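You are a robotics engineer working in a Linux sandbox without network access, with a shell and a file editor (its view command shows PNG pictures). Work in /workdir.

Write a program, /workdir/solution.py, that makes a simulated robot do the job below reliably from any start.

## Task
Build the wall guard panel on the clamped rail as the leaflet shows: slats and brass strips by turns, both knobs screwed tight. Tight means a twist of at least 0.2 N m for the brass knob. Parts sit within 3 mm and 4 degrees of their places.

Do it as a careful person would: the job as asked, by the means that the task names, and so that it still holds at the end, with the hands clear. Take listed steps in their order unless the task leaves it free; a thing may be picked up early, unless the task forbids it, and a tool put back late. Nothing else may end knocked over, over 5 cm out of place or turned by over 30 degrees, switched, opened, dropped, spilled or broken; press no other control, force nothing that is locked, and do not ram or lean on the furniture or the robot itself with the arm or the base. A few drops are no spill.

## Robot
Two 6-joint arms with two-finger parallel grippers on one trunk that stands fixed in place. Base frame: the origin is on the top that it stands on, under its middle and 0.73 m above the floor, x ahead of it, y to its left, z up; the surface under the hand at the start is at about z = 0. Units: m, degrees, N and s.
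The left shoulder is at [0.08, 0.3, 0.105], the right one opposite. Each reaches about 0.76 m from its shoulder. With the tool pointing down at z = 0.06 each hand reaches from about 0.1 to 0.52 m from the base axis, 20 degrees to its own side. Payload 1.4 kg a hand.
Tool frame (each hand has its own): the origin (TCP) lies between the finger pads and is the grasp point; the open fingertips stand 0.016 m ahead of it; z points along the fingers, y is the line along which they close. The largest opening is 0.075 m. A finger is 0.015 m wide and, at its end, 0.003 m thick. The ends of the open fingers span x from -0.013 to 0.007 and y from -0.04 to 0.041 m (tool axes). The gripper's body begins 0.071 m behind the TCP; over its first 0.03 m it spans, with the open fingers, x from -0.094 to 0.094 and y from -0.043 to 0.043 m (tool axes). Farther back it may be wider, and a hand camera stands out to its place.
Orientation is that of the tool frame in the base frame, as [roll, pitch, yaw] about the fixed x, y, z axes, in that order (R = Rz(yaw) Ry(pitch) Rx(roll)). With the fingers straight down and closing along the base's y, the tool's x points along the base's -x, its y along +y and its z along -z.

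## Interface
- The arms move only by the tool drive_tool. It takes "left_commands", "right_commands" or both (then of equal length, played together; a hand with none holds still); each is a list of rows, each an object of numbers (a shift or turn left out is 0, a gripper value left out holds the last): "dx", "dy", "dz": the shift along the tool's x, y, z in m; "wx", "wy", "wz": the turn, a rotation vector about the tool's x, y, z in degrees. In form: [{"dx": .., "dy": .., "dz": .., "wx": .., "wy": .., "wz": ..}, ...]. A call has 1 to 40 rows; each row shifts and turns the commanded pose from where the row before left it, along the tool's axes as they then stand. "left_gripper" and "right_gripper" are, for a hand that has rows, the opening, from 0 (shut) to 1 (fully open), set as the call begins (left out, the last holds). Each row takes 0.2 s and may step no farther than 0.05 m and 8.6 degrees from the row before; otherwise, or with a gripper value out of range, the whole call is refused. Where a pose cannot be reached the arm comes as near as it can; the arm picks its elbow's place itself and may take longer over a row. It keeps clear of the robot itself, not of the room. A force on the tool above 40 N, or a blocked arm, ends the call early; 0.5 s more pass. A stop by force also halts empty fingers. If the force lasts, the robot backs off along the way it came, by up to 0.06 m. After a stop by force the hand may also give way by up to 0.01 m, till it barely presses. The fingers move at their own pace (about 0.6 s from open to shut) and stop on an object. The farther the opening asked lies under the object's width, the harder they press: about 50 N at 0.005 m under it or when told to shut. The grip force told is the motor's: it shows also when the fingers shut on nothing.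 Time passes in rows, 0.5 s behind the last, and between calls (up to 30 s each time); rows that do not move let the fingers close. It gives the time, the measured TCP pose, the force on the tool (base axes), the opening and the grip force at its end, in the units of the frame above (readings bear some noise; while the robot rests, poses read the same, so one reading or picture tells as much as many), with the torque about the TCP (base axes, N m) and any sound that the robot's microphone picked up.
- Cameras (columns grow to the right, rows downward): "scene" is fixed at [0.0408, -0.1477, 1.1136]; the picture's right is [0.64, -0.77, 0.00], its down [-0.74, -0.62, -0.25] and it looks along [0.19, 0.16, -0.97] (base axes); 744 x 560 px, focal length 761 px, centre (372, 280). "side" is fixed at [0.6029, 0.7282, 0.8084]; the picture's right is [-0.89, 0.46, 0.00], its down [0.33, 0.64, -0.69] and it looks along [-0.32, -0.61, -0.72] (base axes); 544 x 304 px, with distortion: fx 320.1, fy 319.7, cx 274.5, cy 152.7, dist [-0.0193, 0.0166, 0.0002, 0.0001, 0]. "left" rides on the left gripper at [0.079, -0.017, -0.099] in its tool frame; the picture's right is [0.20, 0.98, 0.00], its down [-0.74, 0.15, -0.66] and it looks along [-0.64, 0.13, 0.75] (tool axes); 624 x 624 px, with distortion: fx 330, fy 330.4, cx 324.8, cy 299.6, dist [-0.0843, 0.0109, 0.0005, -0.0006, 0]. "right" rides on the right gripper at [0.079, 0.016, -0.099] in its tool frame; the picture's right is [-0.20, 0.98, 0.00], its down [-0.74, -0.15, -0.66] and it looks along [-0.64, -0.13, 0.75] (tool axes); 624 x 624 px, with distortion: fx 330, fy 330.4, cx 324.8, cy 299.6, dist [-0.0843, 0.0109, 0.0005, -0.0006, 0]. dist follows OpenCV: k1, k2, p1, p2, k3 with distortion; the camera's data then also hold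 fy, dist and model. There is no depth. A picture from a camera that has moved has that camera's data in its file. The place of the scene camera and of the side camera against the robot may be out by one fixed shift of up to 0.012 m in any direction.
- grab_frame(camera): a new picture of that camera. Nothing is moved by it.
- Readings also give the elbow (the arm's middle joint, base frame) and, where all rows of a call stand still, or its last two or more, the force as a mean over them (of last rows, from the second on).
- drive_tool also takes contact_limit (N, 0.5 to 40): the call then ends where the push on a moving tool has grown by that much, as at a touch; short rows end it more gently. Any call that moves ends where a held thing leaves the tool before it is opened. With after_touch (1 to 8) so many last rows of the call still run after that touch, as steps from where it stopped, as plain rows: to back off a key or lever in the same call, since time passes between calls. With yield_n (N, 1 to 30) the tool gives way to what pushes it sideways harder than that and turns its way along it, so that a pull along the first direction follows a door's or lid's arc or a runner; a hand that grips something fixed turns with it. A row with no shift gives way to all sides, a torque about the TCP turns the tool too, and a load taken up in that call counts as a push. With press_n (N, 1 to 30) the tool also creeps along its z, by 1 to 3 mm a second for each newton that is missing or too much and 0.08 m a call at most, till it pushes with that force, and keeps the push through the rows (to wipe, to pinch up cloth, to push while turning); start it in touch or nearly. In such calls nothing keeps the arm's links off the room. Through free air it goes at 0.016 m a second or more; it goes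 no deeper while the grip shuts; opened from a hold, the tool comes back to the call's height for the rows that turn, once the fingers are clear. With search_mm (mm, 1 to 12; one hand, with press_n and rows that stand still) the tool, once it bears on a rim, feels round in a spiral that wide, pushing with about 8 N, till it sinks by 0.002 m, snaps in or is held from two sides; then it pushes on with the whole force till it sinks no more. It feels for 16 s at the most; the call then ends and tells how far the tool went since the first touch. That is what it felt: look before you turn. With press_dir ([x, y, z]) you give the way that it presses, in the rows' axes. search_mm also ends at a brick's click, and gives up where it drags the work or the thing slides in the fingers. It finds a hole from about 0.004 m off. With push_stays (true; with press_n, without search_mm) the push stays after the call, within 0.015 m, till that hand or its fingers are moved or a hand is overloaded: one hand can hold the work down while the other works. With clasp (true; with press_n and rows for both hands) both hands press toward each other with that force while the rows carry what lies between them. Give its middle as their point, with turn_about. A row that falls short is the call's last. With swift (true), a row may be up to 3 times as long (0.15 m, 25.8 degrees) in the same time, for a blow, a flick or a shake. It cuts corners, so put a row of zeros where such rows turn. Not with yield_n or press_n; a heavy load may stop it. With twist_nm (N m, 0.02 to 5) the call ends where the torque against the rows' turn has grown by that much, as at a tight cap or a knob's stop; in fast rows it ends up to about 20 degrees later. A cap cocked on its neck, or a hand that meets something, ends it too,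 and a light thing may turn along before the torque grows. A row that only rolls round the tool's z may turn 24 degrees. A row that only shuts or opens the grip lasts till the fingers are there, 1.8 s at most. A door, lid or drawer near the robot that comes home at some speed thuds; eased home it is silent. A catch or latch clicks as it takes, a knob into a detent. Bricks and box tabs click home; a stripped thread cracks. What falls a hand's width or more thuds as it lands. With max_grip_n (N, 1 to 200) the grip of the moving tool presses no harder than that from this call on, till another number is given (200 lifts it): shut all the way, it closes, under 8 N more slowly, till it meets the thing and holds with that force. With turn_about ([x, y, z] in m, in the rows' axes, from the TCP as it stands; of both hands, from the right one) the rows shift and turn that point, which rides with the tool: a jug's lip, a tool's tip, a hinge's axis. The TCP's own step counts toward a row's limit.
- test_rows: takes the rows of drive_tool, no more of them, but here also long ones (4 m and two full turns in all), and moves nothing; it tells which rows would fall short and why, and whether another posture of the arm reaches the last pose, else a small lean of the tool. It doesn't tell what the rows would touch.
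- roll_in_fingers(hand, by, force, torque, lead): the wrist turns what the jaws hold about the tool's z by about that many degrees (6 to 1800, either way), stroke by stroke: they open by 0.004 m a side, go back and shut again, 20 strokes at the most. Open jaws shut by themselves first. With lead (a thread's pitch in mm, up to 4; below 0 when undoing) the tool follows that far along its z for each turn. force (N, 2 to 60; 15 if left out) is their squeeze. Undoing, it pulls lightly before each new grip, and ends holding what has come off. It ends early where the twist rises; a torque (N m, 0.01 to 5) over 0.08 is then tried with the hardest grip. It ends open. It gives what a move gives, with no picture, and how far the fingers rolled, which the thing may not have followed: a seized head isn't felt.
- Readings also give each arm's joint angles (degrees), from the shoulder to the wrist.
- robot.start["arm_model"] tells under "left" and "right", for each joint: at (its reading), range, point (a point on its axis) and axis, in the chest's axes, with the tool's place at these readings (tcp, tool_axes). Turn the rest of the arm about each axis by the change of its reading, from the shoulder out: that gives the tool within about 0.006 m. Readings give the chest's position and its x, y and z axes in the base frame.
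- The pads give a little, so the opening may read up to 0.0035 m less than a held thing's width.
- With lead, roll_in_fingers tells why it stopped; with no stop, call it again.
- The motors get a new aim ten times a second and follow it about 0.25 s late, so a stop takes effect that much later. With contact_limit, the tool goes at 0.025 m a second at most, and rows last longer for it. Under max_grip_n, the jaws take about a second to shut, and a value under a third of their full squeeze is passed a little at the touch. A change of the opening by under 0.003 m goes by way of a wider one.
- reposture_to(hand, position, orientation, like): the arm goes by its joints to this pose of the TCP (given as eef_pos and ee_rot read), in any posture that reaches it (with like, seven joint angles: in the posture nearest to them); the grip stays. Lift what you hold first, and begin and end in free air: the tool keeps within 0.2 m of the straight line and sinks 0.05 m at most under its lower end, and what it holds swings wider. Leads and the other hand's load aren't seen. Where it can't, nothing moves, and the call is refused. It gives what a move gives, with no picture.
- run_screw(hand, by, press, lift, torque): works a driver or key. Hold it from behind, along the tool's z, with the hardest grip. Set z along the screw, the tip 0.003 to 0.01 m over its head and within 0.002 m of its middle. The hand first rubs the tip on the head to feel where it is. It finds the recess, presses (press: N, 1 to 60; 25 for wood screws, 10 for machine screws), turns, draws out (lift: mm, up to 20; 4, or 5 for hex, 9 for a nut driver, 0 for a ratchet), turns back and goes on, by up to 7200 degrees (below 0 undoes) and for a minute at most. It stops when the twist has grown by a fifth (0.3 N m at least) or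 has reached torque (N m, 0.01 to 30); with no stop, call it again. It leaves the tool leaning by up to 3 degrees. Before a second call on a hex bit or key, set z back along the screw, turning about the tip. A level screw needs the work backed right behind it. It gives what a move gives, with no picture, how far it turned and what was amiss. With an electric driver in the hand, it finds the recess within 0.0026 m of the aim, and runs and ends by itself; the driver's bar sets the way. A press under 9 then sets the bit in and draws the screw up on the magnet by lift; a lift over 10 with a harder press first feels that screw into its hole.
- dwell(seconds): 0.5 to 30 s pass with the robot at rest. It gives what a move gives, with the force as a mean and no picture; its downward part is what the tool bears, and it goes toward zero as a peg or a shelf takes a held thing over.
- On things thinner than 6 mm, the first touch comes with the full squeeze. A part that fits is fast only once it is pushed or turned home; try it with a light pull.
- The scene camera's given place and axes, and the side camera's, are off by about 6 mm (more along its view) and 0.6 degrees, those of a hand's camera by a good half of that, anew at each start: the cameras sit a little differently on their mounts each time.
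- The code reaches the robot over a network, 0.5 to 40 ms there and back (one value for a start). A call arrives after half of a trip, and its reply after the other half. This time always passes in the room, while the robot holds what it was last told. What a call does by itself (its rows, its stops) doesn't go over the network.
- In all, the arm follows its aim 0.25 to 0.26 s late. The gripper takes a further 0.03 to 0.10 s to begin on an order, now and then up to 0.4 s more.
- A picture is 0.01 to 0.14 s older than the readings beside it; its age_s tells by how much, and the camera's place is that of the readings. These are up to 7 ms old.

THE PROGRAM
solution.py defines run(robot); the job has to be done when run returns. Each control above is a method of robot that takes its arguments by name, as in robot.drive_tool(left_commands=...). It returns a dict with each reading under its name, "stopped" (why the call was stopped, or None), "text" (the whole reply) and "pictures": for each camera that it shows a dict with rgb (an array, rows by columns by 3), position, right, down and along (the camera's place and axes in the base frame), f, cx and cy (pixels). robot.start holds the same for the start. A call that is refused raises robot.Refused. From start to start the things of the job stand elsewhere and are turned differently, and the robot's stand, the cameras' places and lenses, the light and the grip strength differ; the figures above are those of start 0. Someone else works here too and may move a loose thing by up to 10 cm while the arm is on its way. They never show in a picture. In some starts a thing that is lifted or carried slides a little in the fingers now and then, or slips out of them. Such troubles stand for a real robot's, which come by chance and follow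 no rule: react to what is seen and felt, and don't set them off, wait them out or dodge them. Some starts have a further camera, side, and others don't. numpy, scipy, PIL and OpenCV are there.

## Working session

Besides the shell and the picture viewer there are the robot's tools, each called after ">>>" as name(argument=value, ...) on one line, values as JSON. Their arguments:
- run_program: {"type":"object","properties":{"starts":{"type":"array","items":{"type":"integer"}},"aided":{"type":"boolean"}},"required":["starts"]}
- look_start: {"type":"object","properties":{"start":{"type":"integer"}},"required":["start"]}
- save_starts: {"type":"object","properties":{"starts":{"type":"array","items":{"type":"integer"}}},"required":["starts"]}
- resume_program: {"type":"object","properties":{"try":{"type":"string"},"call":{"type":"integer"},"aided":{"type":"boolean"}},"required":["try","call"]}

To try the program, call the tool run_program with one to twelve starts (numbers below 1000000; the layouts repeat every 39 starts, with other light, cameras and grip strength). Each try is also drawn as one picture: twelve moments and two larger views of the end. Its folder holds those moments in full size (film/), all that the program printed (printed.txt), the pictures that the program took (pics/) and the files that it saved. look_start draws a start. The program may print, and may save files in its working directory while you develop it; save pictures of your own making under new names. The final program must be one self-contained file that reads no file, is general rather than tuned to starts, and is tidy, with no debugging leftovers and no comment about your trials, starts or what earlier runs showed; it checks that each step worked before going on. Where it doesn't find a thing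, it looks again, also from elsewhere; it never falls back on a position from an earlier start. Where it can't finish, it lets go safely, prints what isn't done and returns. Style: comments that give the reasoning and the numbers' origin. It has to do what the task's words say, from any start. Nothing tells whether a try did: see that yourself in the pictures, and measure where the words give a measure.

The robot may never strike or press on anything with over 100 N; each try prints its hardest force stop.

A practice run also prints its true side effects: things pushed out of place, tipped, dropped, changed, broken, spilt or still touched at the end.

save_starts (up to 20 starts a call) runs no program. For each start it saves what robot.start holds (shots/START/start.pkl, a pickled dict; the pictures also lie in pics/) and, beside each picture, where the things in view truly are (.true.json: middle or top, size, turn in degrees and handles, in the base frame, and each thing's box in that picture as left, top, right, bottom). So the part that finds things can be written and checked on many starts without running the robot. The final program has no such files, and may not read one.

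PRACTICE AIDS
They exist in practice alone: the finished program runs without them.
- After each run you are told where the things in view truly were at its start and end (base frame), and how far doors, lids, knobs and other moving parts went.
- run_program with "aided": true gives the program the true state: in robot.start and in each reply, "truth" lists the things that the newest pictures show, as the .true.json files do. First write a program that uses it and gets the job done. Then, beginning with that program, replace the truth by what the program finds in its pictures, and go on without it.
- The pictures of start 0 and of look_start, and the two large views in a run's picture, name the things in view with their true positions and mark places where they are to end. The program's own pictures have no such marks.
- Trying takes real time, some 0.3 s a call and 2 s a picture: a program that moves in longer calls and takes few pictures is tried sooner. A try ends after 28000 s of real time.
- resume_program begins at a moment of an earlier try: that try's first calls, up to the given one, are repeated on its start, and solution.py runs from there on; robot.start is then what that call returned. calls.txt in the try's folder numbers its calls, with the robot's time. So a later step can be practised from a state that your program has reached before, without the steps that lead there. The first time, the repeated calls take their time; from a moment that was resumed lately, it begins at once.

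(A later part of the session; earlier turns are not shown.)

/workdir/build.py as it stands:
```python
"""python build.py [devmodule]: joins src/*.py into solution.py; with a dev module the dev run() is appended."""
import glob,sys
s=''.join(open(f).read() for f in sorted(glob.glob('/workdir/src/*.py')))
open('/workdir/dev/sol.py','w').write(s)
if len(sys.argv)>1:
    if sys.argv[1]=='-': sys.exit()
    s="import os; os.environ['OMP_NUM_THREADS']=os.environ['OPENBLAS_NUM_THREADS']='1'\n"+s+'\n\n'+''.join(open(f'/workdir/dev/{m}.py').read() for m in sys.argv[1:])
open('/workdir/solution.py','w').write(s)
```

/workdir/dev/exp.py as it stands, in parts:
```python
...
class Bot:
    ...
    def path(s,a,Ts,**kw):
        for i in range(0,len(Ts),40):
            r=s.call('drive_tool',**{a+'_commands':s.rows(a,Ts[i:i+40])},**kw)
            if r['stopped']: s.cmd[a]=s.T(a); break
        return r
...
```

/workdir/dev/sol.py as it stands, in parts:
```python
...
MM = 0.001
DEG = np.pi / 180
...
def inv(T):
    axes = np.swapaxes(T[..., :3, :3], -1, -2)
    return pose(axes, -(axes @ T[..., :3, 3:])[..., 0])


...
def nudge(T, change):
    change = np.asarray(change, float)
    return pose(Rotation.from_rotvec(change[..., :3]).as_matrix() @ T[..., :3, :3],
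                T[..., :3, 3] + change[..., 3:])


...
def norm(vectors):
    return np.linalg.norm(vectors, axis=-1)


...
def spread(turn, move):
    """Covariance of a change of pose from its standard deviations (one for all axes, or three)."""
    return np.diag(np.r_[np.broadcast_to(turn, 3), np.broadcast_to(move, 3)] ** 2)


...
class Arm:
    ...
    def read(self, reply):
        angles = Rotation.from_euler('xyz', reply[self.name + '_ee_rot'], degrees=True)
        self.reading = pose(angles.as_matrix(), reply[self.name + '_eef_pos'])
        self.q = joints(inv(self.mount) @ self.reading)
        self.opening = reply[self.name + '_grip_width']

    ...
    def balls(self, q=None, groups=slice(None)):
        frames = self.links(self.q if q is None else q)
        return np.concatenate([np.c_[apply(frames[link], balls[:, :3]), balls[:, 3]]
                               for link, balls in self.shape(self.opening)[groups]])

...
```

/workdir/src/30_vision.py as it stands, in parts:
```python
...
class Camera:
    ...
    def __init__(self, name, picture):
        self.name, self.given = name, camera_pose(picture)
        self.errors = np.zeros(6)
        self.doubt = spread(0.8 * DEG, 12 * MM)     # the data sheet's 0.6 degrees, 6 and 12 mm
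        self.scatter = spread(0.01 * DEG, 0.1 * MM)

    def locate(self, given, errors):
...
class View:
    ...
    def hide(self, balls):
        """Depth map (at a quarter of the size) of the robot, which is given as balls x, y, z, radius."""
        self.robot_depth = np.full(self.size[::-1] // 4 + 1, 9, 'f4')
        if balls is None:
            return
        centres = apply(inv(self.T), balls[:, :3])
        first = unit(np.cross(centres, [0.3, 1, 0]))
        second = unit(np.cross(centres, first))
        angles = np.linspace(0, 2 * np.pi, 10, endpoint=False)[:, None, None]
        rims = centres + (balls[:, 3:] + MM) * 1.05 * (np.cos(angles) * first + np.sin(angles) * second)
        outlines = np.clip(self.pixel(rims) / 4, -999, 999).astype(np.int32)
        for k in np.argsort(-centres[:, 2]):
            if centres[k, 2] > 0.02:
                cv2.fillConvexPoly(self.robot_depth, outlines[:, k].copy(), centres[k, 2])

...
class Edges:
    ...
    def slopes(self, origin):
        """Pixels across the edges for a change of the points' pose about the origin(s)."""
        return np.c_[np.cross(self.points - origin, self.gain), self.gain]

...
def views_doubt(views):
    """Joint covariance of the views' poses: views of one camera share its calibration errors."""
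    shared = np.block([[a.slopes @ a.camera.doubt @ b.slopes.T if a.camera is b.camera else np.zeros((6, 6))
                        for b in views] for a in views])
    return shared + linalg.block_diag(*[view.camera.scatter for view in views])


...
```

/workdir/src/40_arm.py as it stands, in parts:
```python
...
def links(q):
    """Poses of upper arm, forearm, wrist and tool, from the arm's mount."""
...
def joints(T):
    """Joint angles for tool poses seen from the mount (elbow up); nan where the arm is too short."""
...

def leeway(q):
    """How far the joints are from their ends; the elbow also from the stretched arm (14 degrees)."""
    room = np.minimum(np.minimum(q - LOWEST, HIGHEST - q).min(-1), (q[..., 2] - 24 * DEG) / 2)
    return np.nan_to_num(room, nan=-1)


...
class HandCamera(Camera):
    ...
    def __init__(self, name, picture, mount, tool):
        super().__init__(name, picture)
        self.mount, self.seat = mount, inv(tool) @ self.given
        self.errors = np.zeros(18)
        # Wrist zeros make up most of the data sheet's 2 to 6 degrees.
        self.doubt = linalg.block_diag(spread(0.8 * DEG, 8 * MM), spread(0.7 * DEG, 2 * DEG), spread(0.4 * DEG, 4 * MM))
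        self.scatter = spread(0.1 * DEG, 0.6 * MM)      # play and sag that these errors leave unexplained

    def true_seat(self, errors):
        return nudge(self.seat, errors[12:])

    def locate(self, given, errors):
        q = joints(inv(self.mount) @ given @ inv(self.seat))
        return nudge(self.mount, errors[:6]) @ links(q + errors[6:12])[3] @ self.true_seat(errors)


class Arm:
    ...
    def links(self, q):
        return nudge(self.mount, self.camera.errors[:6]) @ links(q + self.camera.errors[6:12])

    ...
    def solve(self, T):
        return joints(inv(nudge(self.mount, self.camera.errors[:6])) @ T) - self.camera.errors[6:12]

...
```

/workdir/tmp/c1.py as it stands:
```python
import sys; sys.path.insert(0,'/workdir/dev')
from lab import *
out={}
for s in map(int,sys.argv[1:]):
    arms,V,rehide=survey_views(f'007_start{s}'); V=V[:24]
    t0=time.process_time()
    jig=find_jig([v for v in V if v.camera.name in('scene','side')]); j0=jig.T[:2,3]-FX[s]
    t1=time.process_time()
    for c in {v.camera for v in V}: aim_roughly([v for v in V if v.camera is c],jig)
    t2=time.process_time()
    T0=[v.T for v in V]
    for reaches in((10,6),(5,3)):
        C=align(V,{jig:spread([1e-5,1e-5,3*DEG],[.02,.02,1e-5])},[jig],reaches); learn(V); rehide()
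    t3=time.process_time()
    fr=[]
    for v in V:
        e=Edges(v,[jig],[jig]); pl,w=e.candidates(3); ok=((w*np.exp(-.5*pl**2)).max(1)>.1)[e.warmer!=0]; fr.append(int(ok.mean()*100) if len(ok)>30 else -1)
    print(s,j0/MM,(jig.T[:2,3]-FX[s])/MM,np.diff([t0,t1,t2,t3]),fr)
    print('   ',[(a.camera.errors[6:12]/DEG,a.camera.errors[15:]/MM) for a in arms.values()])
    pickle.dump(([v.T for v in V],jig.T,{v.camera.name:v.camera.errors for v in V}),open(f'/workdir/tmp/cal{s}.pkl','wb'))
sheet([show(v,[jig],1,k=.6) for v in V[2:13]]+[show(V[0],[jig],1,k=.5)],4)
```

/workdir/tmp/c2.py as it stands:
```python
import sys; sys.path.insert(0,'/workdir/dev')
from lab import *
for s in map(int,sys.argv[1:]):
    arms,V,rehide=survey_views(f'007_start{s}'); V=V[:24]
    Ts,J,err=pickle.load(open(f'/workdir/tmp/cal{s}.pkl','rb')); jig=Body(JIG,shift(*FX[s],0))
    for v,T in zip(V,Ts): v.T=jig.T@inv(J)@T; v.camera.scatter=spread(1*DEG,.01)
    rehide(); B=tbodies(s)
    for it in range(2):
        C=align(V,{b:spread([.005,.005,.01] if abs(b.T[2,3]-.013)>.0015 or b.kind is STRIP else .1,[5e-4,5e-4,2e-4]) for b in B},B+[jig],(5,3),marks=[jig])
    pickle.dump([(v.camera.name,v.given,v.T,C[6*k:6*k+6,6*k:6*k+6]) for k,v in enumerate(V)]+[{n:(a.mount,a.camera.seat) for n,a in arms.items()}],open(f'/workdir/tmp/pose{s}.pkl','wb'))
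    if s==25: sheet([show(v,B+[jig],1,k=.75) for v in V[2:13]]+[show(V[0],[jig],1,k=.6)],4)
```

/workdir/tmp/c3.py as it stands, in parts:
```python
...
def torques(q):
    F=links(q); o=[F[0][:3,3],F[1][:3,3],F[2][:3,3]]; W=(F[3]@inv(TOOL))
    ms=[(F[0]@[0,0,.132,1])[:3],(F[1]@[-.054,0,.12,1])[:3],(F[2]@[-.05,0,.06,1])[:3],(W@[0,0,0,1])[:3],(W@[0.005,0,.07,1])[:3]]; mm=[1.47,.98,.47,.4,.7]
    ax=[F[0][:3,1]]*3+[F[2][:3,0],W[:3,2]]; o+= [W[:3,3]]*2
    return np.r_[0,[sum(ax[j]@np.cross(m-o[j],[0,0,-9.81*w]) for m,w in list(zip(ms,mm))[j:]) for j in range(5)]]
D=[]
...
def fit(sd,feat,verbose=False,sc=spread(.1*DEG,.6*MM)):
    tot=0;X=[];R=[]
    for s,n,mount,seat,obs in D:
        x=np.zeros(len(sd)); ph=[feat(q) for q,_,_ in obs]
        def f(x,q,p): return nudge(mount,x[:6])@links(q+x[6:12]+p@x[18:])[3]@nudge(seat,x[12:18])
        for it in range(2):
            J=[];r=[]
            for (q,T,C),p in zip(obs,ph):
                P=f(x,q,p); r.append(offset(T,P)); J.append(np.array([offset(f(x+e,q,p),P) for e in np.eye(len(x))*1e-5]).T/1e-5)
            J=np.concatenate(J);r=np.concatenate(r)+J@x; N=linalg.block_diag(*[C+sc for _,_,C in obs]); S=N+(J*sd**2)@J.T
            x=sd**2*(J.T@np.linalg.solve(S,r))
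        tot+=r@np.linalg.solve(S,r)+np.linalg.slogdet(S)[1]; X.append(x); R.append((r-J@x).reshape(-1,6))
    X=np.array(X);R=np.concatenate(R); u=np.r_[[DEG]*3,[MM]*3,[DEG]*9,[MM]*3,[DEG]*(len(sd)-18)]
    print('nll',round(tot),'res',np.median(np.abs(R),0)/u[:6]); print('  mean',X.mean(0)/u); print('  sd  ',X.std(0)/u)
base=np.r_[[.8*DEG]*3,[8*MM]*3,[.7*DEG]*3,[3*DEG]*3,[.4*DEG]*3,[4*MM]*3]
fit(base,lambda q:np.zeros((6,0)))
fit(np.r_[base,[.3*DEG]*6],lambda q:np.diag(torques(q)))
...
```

View /workdir/tmp/a.png

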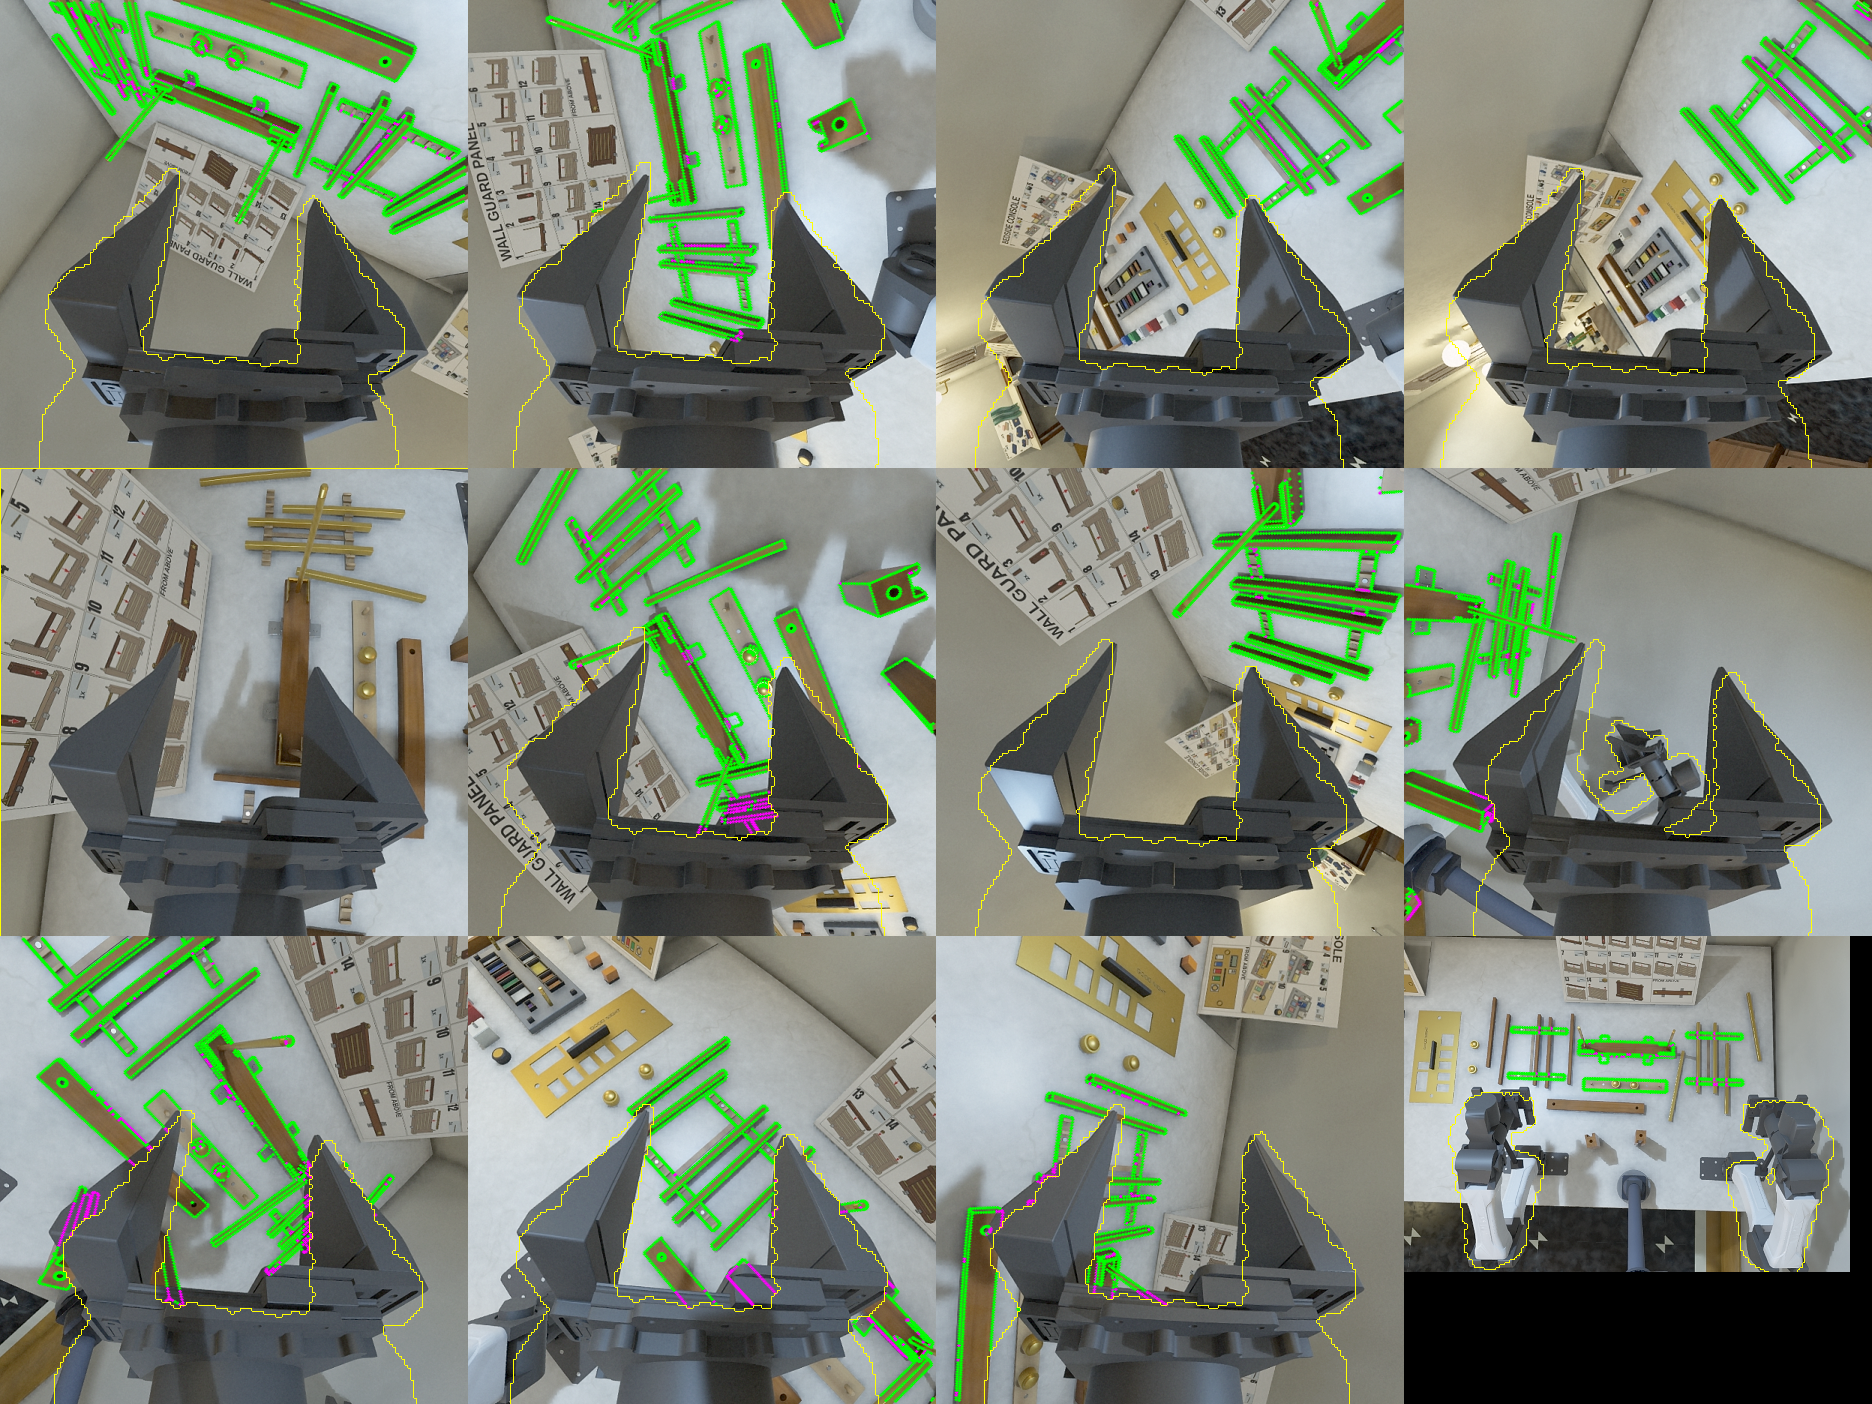

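```bash
cd /workdir; python - <<'E'
s=open('src/30_vision.py').read()
s=s.replace("            if centres[k, 2] > 0.02:\n                cv2.fill","            if centres[k, 2] > max(0.02, 0.5 * norm(centres[k]) - balls[k, 3]) and rims[:, k, 2].min() > 0:\n                cv2.fill")
open('src/30_vision.py','w').write(s)
s=open('tmp/c3.py').read()
s=s[:s.index("fit(base,lambda")]
s=s.replace("ph=[feat(q) for q,_,_ in obs]","qs=[np.array([0,-45,100,80,0,0])*DEG]+[o[0] for o in obs]; ph=[feat(q,np.tanh((q-p)/DEG)) for q,p in zip(qs[1:],qs)]")
s=s.replace("print('  mean',X.mean(0)/u); print('  sd  ',X.std(0)/u)","print('  mean',(X.mean(0)/u)[18:]); print('  sd  ',(X.std(0)/u)[18:]); return X/u")
s+='''
base[3]=12*MM; base[1]=.8*DEG
P=lambda q,t=.03:np.diag(np.tanh(torques(q)/t))
fit(np.r_[base,[.3*DEG]*6],lambda q,d:P(q))
fit(np.r_[base,[.3*DEG]*6],lambda q,d:P(q,.3))
fit(np.r_[base,[.3*DEG]*12],lambda q,d:np.c_[P(q),np.diag(d)])
fit(np.r_[base,[.3*DEG]*12],lambda q,d:np.c_[P(q),np.diag(torques(q))])
X=fit(np.r_[base,[.3*DEG]*18],lambda q,d:np.c_[P(q),np.diag(d),np.diag(torques(q))])
print(X[:8,:12]); print(np.array([torques(o[0]) for o in D[0][4]]))
'''
open('tmp/c4.py','w').write(s)
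E
python build.py -; python tmp/c2.py 25 3 4 7 17 19 & python tmp/c2.py 20 21 24 36 38 33; wait; python tmp/c4.py
```

```text
nll -16345 res [0.09 0.08 0.11 0.58 0.69 0.48]
  mean [ 0.    0.35 -0.03  0.01  0.12  0.05]
  sd   [0.   0.07 0.04 0.03 0.04 0.08]
nll -16489 res [0.08 0.09 0.1  0.6  0.69 0.45]
  mean [ 0.    0.37 -0.02  0.12  0.27  0.09]
  sd   [0.   0.07 0.04 0.04 0.09 0.12]
nll -16177 res [0.09 0.08 0.08 0.53 0.55 0.46]
  mean [ 0.    0.35 -0.03  0.01  0.13  0.03 -0.11 -0.01  0.01  0.01 -0.03 -0.  ]
  sd   [0.   0.05 0.04 0.03 0.04 0.08 0.02 0.03 0.06 0.04 0.04 0.04]
nll -16213 res [0.07 0.08 0.1  0.55 0.71 0.45]
  mean [0.   0.32 0.01 0.01 0.08 0.02 0.   0.02 0.01 0.17 0.29 0.  ]
  sd   [0.   0.06 0.04 0.03 0.04 0.09 0.   0.01 0.04 0.07 0.13 0.01]
nll -16103 res [0.07 0.07 0.06 0.49 0.5  0.48]
  mean [ 0.    0.28  0.02  0.01  0.11 -0.02 -0.11 -0.03 -0.01  0.02 -0.03  0.01  0.    0.03  0.02  0.24  0.17  0.  ]
  sd   [0.   0.07 0.04 0.03 0.04 0.09 0.03 0.03 0.08 0.04 0.04 0.05 0.   0.02 0.08 0.07 0.11 0.  ]
[[ 0.14 -0.68  0.01  5.16  1.76  0.97  0.    0.1   0.33  1.02  0.35 -2.37]
 [ 0.18 -0.49  0.39  4.53  3.45  1.17  0.3   0.02  0.13  0.57  2.21 -2.53]
 [-0.15 -0.88  0.16  9.67  1.8  -1.25  0.12  0.45 -0.03  2.57  1.08 -0.23]
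 [ 0.01 -0.5   0.32  5.87  0.07 -2.19  0.25  0.05  0.02  1.62  1.81  1.74]
 [ 0.14 -0.87  0.09  2.65  4.58  2.28  0.07  0.8  -0.23  0.57  0.48 -6.11]
 [ 0.1  -1.39  0.25 -7.85 -2.01  3.13  0.19  0.72  0.68 -2.62  1.21  3.07]
 [-0.09 -0.71 -0.02  6.15 -2.01 -0.26 -0.02  0.23  0.07  1.54 -0.39  2.72]
 [ 0.68  0.59  0.   35.28 -4.45 -4.8   0.   -0.61 -0.45  8.67 -1.88 -1.82]]
[[ 0.   -0.92  4.69  1.14 -0.07  0.01]
 [ 0.   -1.16  4.86  1.07 -0.17  0.02]
 [ 0.    0.15  4.39  1.33 -0.03  0.02]
 [ 0.    1.77  4.38  1.31  0.02  0.03]
 [ 0.    9.55  5.42  0.57 -0.38  0.01]
 [ 0.    6.65  5.27  0.84 -0.12  0.01]
 [ 0.    4.05  5.52  0.95  0.24  0.02]
 [ 0.    4.35  6.42  1.37 -0.13 -0.03]
 [ 0.    4.55  5.31  0.74  0.2  -0.01]
 [ 0.    3.72  5.36  0.36  0.41  0.01]
 [ 0.    0.81  5.42  0.73  0.37 -0.02]]
```

```bash
cd /workdir; python - <<'E'
s=open('src/40_arm.py').read()
s=s.replace('''def leeway(q):''','''def sag(q):
    """What the joints give beyond their readings under the arm's weight: the shoulder and the wrist's yaw
    fall through their play, and the wrist bends. Torques (N m) are estimates from the links' sizes; play
    and give were measured with the hand cameras."""
    fore = q[..., 1] + q[..., 2]
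    hand = fore + q[..., 3]
    yaw = 0.48 * np.sin(q[..., 4]) * np.cos(hand)
    wrist = (1.07 + 0.48 * np.cos(q[..., 4])) * np.sin(hand) - 0.23 * np.cos(hand)
    elbow = wrist + 4.93 * np.sin(fore) - 1.44 * np.cos(fore)
    shoulder = elbow + 8.5 * np.sin(q[..., 1])
    return DEG * np.stack([0 * yaw, 0.3 * np.tanh(shoulder / 0.2) + 0.02 * shoulder, 0.02 * elbow, 0.2 * wrist,
                           0.1 * np.tanh(yaw / 0.05) + 0.2 * yaw, 0 * yaw], -1)


def leeway(q):''')
s=s.replace("links(q + errors[6:12])[3] @ self.true_seat(errors)","links(q + sag(q) + errors[6:12])[3] @ self.true_seat(errors)")
s=s.replace("@ links(q + self.camera.errors[6:12])","@ links(q + sag(q) + self.camera.errors[6:12])")
s=s.replace("        return joints(inv(nudge(self.mount, self.camera.errors[:6])) @ T) - self.camera.errors[6:12]","        q = joints(inv(nudge(self.mount, self.camera.errors[:6])) @ T) - self.camera.errors[6:12]\n        return q - sag(q)")
s=s.replace("spread(0.7 * DEG, 2 * DEG)","spread(0.6 * DEG, 2.5 * DEG)")
s=s.replace('''        self.scatter = spread(0.1 * DEG, 0.6 * MM)      # play and sag that these errors leave unexplained
''','''
    def scatter(self, slopes):
        """Play in the joints, most of it in those that no weight holds to one side."""
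        play = slopes[:, 6:12] * np.array([0.13, 0.05, 0.05, 0.05, 0.08, 0.1]) * DEG
        return play @ play.T + spread(0.07 * DEG, 0.4 * MM)
''')
open('src/40_arm.py','w').write(s)
s=open('src/30_vision.py').read()
s=s.replace('''        self.scatter = spread(0.01 * DEG, 0.1 * MM)
''','''
    def scatter(self, slopes):
        """Covariance of a picture's pose about what a perfect calibration would say."""
        return spread(0.01 * DEG, 0.1 * MM)
''').replace("[view.camera.scatter for view in views]","[view.camera.scatter(view.slopes) for view in views]")
open('src/30_vision.py','w').write(s)
s=open('tmp/c1.py').read().replace("a.camera.errors[6:12]/DEG,a.camera.errors[15:]/MM","a.camera.errors[:3]/DEG,a.camera.errors[3:6]/MM,a.camera.errors[6:12]/DEG,a.camera.errors[15:]/MM").replace("print('   ',[(","np.set_printoptions(precision=1); print('   ',*[np.r_[").replace("/MM) for a in arms.values()])","/MM] for a in arms.values()])").replace(",np.diff([t0,t1,t2,t3])","")
open('tmp/c1.py','w').write(s)
import sys; sys.path.insert(0,'tmp')
E
python build.py -; python tmp/c1.py 25 3 4 17 19 20 > tmp/o1 & python tmp/c1.py  21 24 36 38 33 7; wait; cat tmp/o1; python - <<'E'
import sys; sys.path.insert(0,'/workdir/dev')
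from lab import *
exec(open('/workdir/tmp/c3.py').read().split('D=[]')[0])
for q in ([0,10,80,60,40,0],[0,-30,100,20,-50,30]): q=np.array(q)*DEG; print(torques(q),sag(q)/DEG)
E
```

```text
21 [11. -7.] [ 7.2 -0.5] [91, 95, 81, 84, 80, 75, 75, 77, 78, 75, 76, 71, 84, 77, 88, 79, 79, 67, 78, 80, 81, 82, 77, 81]
    [-0.2 -0.5 -0.4 -7.1 -1.8  2.2 -0.3  0.1 -0.2 -3.4 -2.4 -0.4  3.4  0.5 -2.9] [ 0.  -0.3 -0.3  5.8 -5.1 -0.2 -0.2 -0.3  0.3 -0.7 -2.   3.1  0.2 -0.9 -0.7]
24 [-3. -1.] [-7.9 -1. ] [90, 95, 82, 94, 85, 81, 80, 78, 79, 62, 82, 81, 83, 81, 92, 72, 79, 78, 84, 76, 62, 79, 78, 68]
    [ 0.  -0.9 -0.4 -4.  -0.  -2.1 -0.3  0.2 -0.1  0.7 -1.8 -2.9 -1.2  1.1  4. ] [ 0.  -0.6  0.3  0.1  1.1 -3.2  0.2  0.   0.   2.1  1.4 -1.1 -2.9 -0.2  4.7]
36 [ 7. -7.] [ 0.7 -2.4] [87, 95, 84, 88, 81, 78, 67, 79, 76, 75, 79, 78, 85, 78, 89, 73, 80, 68, 85, 77, 82, 75, 77, 78]
    [ 0.3 -0.3  0.3  8.3  1.3 -0.1  0.1 -0.3  0.3  1.3  1.8 -2.2 -7.  -3.5  4.3] [  0.5  -1.    0.4 -10.5  -1.   -1.9   0.2   0.7  -0.6  -2.    2.4   0.1  -4.6   4.7   7. ]
38 [11. -5.] [-10.4  -5.6] [95, 92, 82, 90, 87, 81, 77, 80, 80, 80, 84, 77, 83, 76, 89, 78, 71, 77, 83, 74, 76, 83, 73, 75]
    [ 0.2 -1.1  0.2 -4.3 -1.3 -1.9  0.1  0.2  0.1  0.9  3.1  2.8  0.1 -0.2 -0.8] [ 0.3 -0.7 -0.3  8.2 -1.2 -5.2 -0.2  0.5 -0.3  5.5  0.5 -1.   1.2 -1.7 -3.7]
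33 [5. 1.] [-7.3 -1. ] [85, 86, 76, 83, 79, 80, 73, 76, 72, 80, 71, 68, 88, 75, 79, 84, 79, 67, 78, 81, 64, 76, 67, 91]
    [ 0.2 -0.5 -0.1 -4.1  3.4 -1.8 -0.  -0.4 -0.   0.3  0.7 -2.1 -5.1  1.6  6.6] [ 0.2 -1.   0.1  5.3  2.2 -4.4  0.   0.4 -0.   3.2  1.5  0.3 -1.3 -1.3  6. ]
7 [11.  7.] [-15.6  -0.1] [89, 89, 80, 90, 85, 82, 79, 83, 77, 82, 86, 81, 90, 53, 86, 84, 79, 53, 81, 82, 75, 80, 79, 76]
    [-0.  -0.7 -0.3 -5.9  0.  -2.3 -0.2  0.  -0.   1.7 -0.4  2.7 -2.5  1.1  2.9] [ 0.9  0.7 -0.2 18.3  0.3 -6.6 -0.1 -0.6  0.6  9.4 -1.5 -1.7  0.6 -2.7 -0.1]
25 [-7. 11.] [-8.26 -1.58] [93, 86, 86, 94, 86, 87, 88, 87, 86, 89, 84, 71, 92, 85, 93, 82, 82, 79, 87, 81, 84, 86, 77, 77]
    [ 0.2 -0.5 -0.1 -1.6  0.7 -0.1 -0.1 -0.1  0.4  1.1  0.3 -2.4 -2.3 -2.8 -0.7] [-0.1 -0.2  0.3 -4.   2.9 -0.3  0.2 -0.2  0.2  0.7  2.2 -2.5  2.3  4.  -0. ]
3 [-1.  1.] [-9.3  0.4] [89, 92, 78, 83, 86, 79, 77, 85, 76, 75, 86, 74, 88, 79, 90, 87, 80, 72, 82, 81, 69, 82, 70, 85]
    [-0.2 -1.1  0.2  1.3  2.1 -3.8  0.1  0.5 -0.1  2.8  1.1 -0.3  0.3  3.3  4.2] [-0.  -0.5  0.4 -2.9  1.  -2.6  0.2 -0.3  0.1  1.3  1.8  1.6  2.4  0.7  0.4]
4 [11.  1.] [ 2.  -0.4] [88, 91, 85, 91, 87, 80, 75, 84, 81, 78, 82, 71, 88, 79, 90, 80, 73, 80, 84, 76, 84, 79, 67, 74]
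    [ 0.2 -1.   0.   5.8  4.4 -0.   0.   0.4  0.2  0.7  0.5 -6.3 -2.1 -2.5  3.4] [ 0.  -1.3  0.3 -5.4 -2.3  2.   0.2  0.7  0.6 -2.6  1.2  3.1 -3.7 -2.2  0.6]
17 [11.  3.] [5.4 1.3] [92, 95, 83, 93, 84, 88, 81, 87, 65, 79, 85, 76, 85, 82, 88, 86, 77, 77, 73, 79, 79, 83, 72, 80]
    [ 0.  -1.  -0.2  1.7 -0.6  0.6 -0.1  0.5 -0.  -0.8 -1.4 -0.1  5.4  2.6 -4.8] [-0.  -0.8  0.3 -4.8  1.4  0.7  0.2  0.2 -0.1 -2.4  1.2  0.6 -5.  -0.3  2. ]
19 [ 3. 15.] [-5.7  2.1] [88, 96, 83, 92, 85, 90, 82, 87, 57, 66, 80, 87, 81, 83, 89, 85, 78, 78, 82, 82, 65, 79, 84, 84]
    [-0.2 -1.2 -0.4 -9.1  0.4 -0.9 -0.2  0.5 -0.1 -1.  -1.8  2.4 -1.4 -0.5 -2.3] [-0.2 -0.9 -0.3  9.4  3.5 -4.2 -0.2  0.1  0.   3.3 -0.9 -0.8  0.5 -2.  -5. ]
20 [  1. -17.] [ 2.5 -0.5] [75, 77, 68, 82, 82, -1, 80, 87, 53, 72, 74, 52, 63, 76, 79, 88, 86, 70, 79, 79, 71, 83, 77, 86]
    [ 0.1 -0.1  0.2  3.3 -0.4 -0.7  0.1 -0.7  0.1  0.4  0.3 -0.4 -2.7  4.2  5. ] [-0.2 -0.8 -0.1 -3.3 -4.7 -0.2 -0.1  0.2 -0.  -1.4 -1.7 -0.3 -2.4  3.  -0.6]
[ 0.    7.3   5.82  0.89 -0.27  0.02] [-0.    0.45  0.12  0.18 -0.15 -0.  ]
[ 0.    1.25  5.51  1.37 -0.   -0.02] [-0.    0.33  0.11  0.28 -0.   -0.  ]
```

```bash
cd /workdir && ls && wc -l src/* dev/*.py && cat src/10_base.py src/20_shapes.py
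```

```text
build.py
dev
pics
runs
shots
solution.py
src
start0
tmp
    95 src/10_base.py
   128 src/20_shapes.py
   286 src/30_vision.py
   184 src/40_arm.py
    22 dev/e1.py
    39 dev/e2.py
    49 dev/exp.py
   138 dev/geo.py
    74 dev/kin.py
    53 dev/lab.py
    23 dev/m1.py
    79 dev/m2.py
    24 dev/m3.py
    29 dev/m4.py
    25 dev/m5.py
    20 dev/rec.py
    51 dev/sfm.py
   693 dev/sol.py
    22 dev/vis0.py
    30 dev/x1.py
  2064 total
"""Builds the wall guard panel on the clamped rail, in the leaflet's order: two stiles, slats and
brass strips by turns, the top rail, two knobs.

The fits are about a millimetre, while the arms' readings are off by millimetres and degrees. So
the program first calibrates arms and cameras on the clamped rail, finds the loose parts, and then
measures each part once more before it is taken, in the hand before it goes in, and in its place.
All measuring is one operation: shapes of known size are aligned with the edges in the pictures.

Units are m, rad, N and s. A pose is a 4 x 4 matrix; a small change of pose is a rotation vector
about the pose's own origin followed by a shift, both in the base's axes.
"""
import cv2
import numpy as np
from scipy import linalg, ndimage, sparse
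from scipy.spatial import ConvexHull
from scipy.spatial.transform import Rotation

MM = 0.001
DEG = np.pi / 180
RANDOM = np.random.default_rng(0)


class Setback(Exception):
    """A step did not work out; the text says how."""


# ---------------------------------------------------------------------------------------- poses

def pose(axes, origin):
    """Pose(s) from rotation matrices and positions."""
    axes, origin = np.asarray(axes, float), np.asarray(origin, float)
    result = np.zeros(np.broadcast_shapes(axes.shape[:-2], origin.shape[:-1]) + (4, 4))
    result[..., :3, :3], result[..., :3, 3], result[..., 3, 3] = axes, origin, 1
    return result


def shift(x=0.0, y=0.0, z=0.0):
    return pose(np.eye(3), np.stack(np.broadcast_arrays(x, y, z), -1))


def spin(axis, angle):
    """Turn(s) about 'x', 'y' or 'z'."""
    i, j = {'x': (1, 2), 'y': (2, 0), 'z': (0, 1)}[axis]
    result = np.tile(np.eye(4), np.shape(angle) + (1, 1))
    result[..., i, i] = result[..., j, j] = np.cos(angle)
    result[..., j, i] = np.sin(angle)
    result[..., i, j] = -np.sin(angle)
    return result


def inv(T):
    axes = np.swapaxes(T[..., :3, :3], -1, -2)
    return pose(axes, -(axes @ T[..., :3, 3:])[..., 0])


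def apply(T, points):
    """Points (n, 3) carried by pose(s) T."""
    return points @ np.swapaxes(T[..., :3, :3], -1, -2) + T[..., None, :3, 3]


def nudge(T, change):
    change = np.asarray(change, float)
    return pose(Rotation.from_rotvec(change[..., :3]).as_matrix() @ T[..., :3, :3],
                T[..., :3, 3] + change[..., 3:])


def offset(T, start):
    """The change that leads from start to T."""
    turned = T[..., :3, :3] @ np.swapaxes(start[..., :3, :3], -1, -2)
    return np.concatenate([Rotation.from_matrix(turned).as_rotvec(), T[..., :3, 3] - start[..., :3, 3]], -1)


def between(start, end, step=5 * MM, angle=2 * DEG):
    """Poses on the straight way, the start left out."""
    change = offset(end, start)
    count = int(np.ceil(max(norm(change[3:]) / step, norm(change[:3]) / angle, 1)))
    return nudge(start, np.outer(np.arange(1, count + 1) / count, change))


def norm(vectors):
    return np.linalg.norm(vectors, axis=-1)


def unit(vectors):
    return vectors / norm(vectors)[..., None]


def grid(*axes):
    """All combinations of the values, one to a row."""
    return np.stack(np.meshgrid(*axes, indexing='ij'), -1).reshape(-1, len(axes))


def spread(turn, move):
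    """Covariance of a change of pose from its standard deviations (one for all axes, or three)."""
    return np.diag(np.r_[np.broadcast_to(turn, 3), np.broadcast_to(move, 3)] ** 2)


# --------------------------------------------------------------------------------------- shapes
# Sizes are those of the kit and its jig, measured from calibrated close-ups, and are given in mm.

PLAIN, TEAK, BRASS, TAN, HOLE, PAPER = range(6)
WARMTH = np.array([0, 2, 2, 1, 2, 0])       # how far each is from the table's grey towards orange


class Hull:
    """A convex piece of a shape."""

    def __init__(self, corners, material):
        hull = ConvexHull(np.asarray(corners) * MM)
        self.corners, self.material = hull.points[hull.vertices], material
        self.planes = hull.equations[np.unique(hull.equations.round(6) + 0.0, axis=0, return_index=True)[1]]
        on = np.abs(self.corners @ self.planes[:, :3].T + self.planes[:, 3]) < 1e-6
        i, j = np.nonzero(np.triu(on.astype(int) @ on.T >= 2, 1))
        self.edges = np.stack([self.corners[i], self.corners[j]], 1)

    def hit(self, origin, rays):
        """Where the rays enter (inf for a miss) and the normal there."""
        slope = rays @ self.planes[:, :3].T
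        slope = np.where(np.abs(slope) < 1e-12, 1e-12, slope)
        reach = -(self.planes[:, :3] @ origin + self.planes[:, 3]) / slope
        entries = np.where(slope < 0, reach, -np.inf)
        entry, leave = entries.max(1), np.where(slope > 0, reach, np.inf).min(1)
        return np.where((entry < leave) & (entry > 0), entry, np.inf), self.planes[entries.argmax(1), :3]

    def outline(self, origin):
        return self.edges


def block(x, y, z, material):
    return Hull(grid(x, y, z), material)


class Round:
    """An upright cylinder as a piece of a shape."""

    def __init__(self, x, y, radius, z, material):
        self.centre, self.radius, self.z = np.array([x, y]) * MM, radius * MM, np.array(z) * MM
        self.material = material
        self.corners = grid([x - radius, x + radius], [y - radius, y + radius], z) * MM
        # The rims as 16 chords, drawn 1.3 % wider so that on average they lie on the circle.
        ring = self.around(np.linspace(0, 2 * np.pi, 17), 1.013)
        self.rims = np.concatenate([np.stack([ring[:-1, k], ring[1:, k]], 1) for k in (0, 1)])

    def around(self, angles, scale=1.0):
        """Lines along the side, at these angles."""
        xy = self.centre + scale * self.radius * np.c_[np.cos(angles), np.sin(angles)]
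        return np.stack([np.c_[xy, np.full(len(xy), z)] for z in self.z], 1)

    def hit(self, origin, rays):
        start = origin[:2] - self.centre
        a, b = (rays[:, :2] ** 2).sum(1) + 1e-12, rays[:, :2] @ start
        root = np.sqrt(np.maximum(b * b - a * (start @ start - self.radius ** 2), 0))
        rise = np.where(np.abs(rays[:, 2]) < 1e-9, 1e-9, rays[:, 2])
        caps = (self.z - origin[2]) / rise[:, None]
        side, cap = (-b - root) / a, caps.min(1)
        entry = np.maximum(side, cap)
        normal = np.where((cap > side)[:, None], np.outer(-np.sign(rise), [0, 0, 1]),
                          np.c_[(start + side[:, None] * rays[:, :2]) / self.radius, 0 * rise])
        return np.where((entry < np.minimum((root - b) / a, caps.max(1))) & (entry > 0), entry, np.inf), normal

    def outline(self, origin):
        start = origin[:2] - self.centre
        if norm(start) < 1.05 * self.radius:
            return self.rims
        angles = np.arctan2(start[1], start[0]) + np.array([-1, 1]) * np.arccos(self.radius / norm(start))
        return np.concatenate([self.rims, self.around(angles)])


class Kind:
    """A shape: the pieces that cameras see, and the boxes that the arms keep clear of."""

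    def __init__(self, name, pieces, boxes=None):
        self.name, self.pieces, self.material = name, pieces, pieces[0].material
        corners = np.concatenate([piece.corners for piece in pieces])
        self.half = np.ptp(corners, axis=0) / 2
        self.corners = grid(*zip(corners.min(0), corners.max(0)))
        self.boxes = np.array(boxes) * MM if boxes else np.stack([corners.min(0), corners.max(0)], 1)[None]


class Body:
    """A thing in the room. A part counts as built in once it has been seen in its place."""

    def __init__(self, kind, T):
        self.kind, self.T, self.built = kind, T, False


def stile_pieces():
    """The groove, 8 deep and 11 wide, faces +x and is flared at the top; the bore is 3 off centre."""
    cheeks = [Hull([[x, side * y, z] for x in (10, 18)
                    for y, z in ((5.5, -76), (14, -76), (14, 76), (9.5, 76), (5.5, 66))], TEAK) for side in (1, -1)]
    bore = [Round(-3, 0, 4.7, (end * 76, end * 76.05), HOLE) for end in (1, -1)]
    return [block((-18, 10), (-14, 14), (-76, 76), TEAK)] + cheeks + bore


def jig_kind():
    """The clamped rail (along y, its middle on the table at the origin) and all that is fixed around it."""
    pieces = [block((-20.3, 20.3), (-149.7, 149.7), (0, 22), TEAK), block((-133, -97), (-130, 130), (0, 5.5), TAN)]
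    boxes = [((-21, 21), (-150, 150), (0, 22)), ((-133, -97), (-130, 130), (0, 6))]
    for side in (1, -1):
        pieces += [Round(0, side * 128, 3.5, (22, 203), BRASS),
                   block((-17, 17), (side * 144, side * 147), (22, 33), BRASS)]
        boxes += [((-4, 4), (side * 124, side * 132), (0, 204)),                # rod
                  ((-18, 18), (side * 104, side * 147), (0, 34)),               # socket
                  ((-45, 45), (side * 58, side * 82), (0, 3)),                  # clamps
                  ((-24, 24), (side * 58, side * 82), (0, 18)),
                  ((-119, -111), (side * 101, side * 109), (0, 24))]            # peg of the holder
        for other in (1, -1):
            rack = (other * 75 - 28, other * 75 - 12), (side * 192, side * 369)
            pieces += [block((other * 14.5, other * 17), (side * 104, side * 144), (22, 33), BRASS),
                       block((other * 20.3, other * 44), (side * 58, side * 82), (0, 2), PLAIN),
                       block(*rack, (0, 5), TAN)]
            boxes.append(rack + ((0, 15),))
    return Kind('clamped rail', pieces, boxes)


JIG = jig_kind()
STILE = Kind('stile', stile_pieces())
SLAT = Kind('slat', [block((-114, 114), (-5, 5), (-9, 9), TEAK)])
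STRIP = Kind('brass strip', [block((-114, 114), (-5, 5), (-6, 6), BRASS)])
RAIL = Kind('top rail', [block((-150, 150), (-16, 16), (-9, 9), TEAK)]
            + [Round(x, 0, 4.7, (end * 9, end * 9.05), HOLE) for x in (128, -128) for end in (1, -1)])
KNOB = Kind('knob', [Round(0, 0, 13, (-10, 4), BRASS), Round(0, 0, 8, (4, 10), BRASS)])
KIT = {STILE: 2, SLAT: 5, STRIP: 5, RAIL: 1, KNOB: 2}
```

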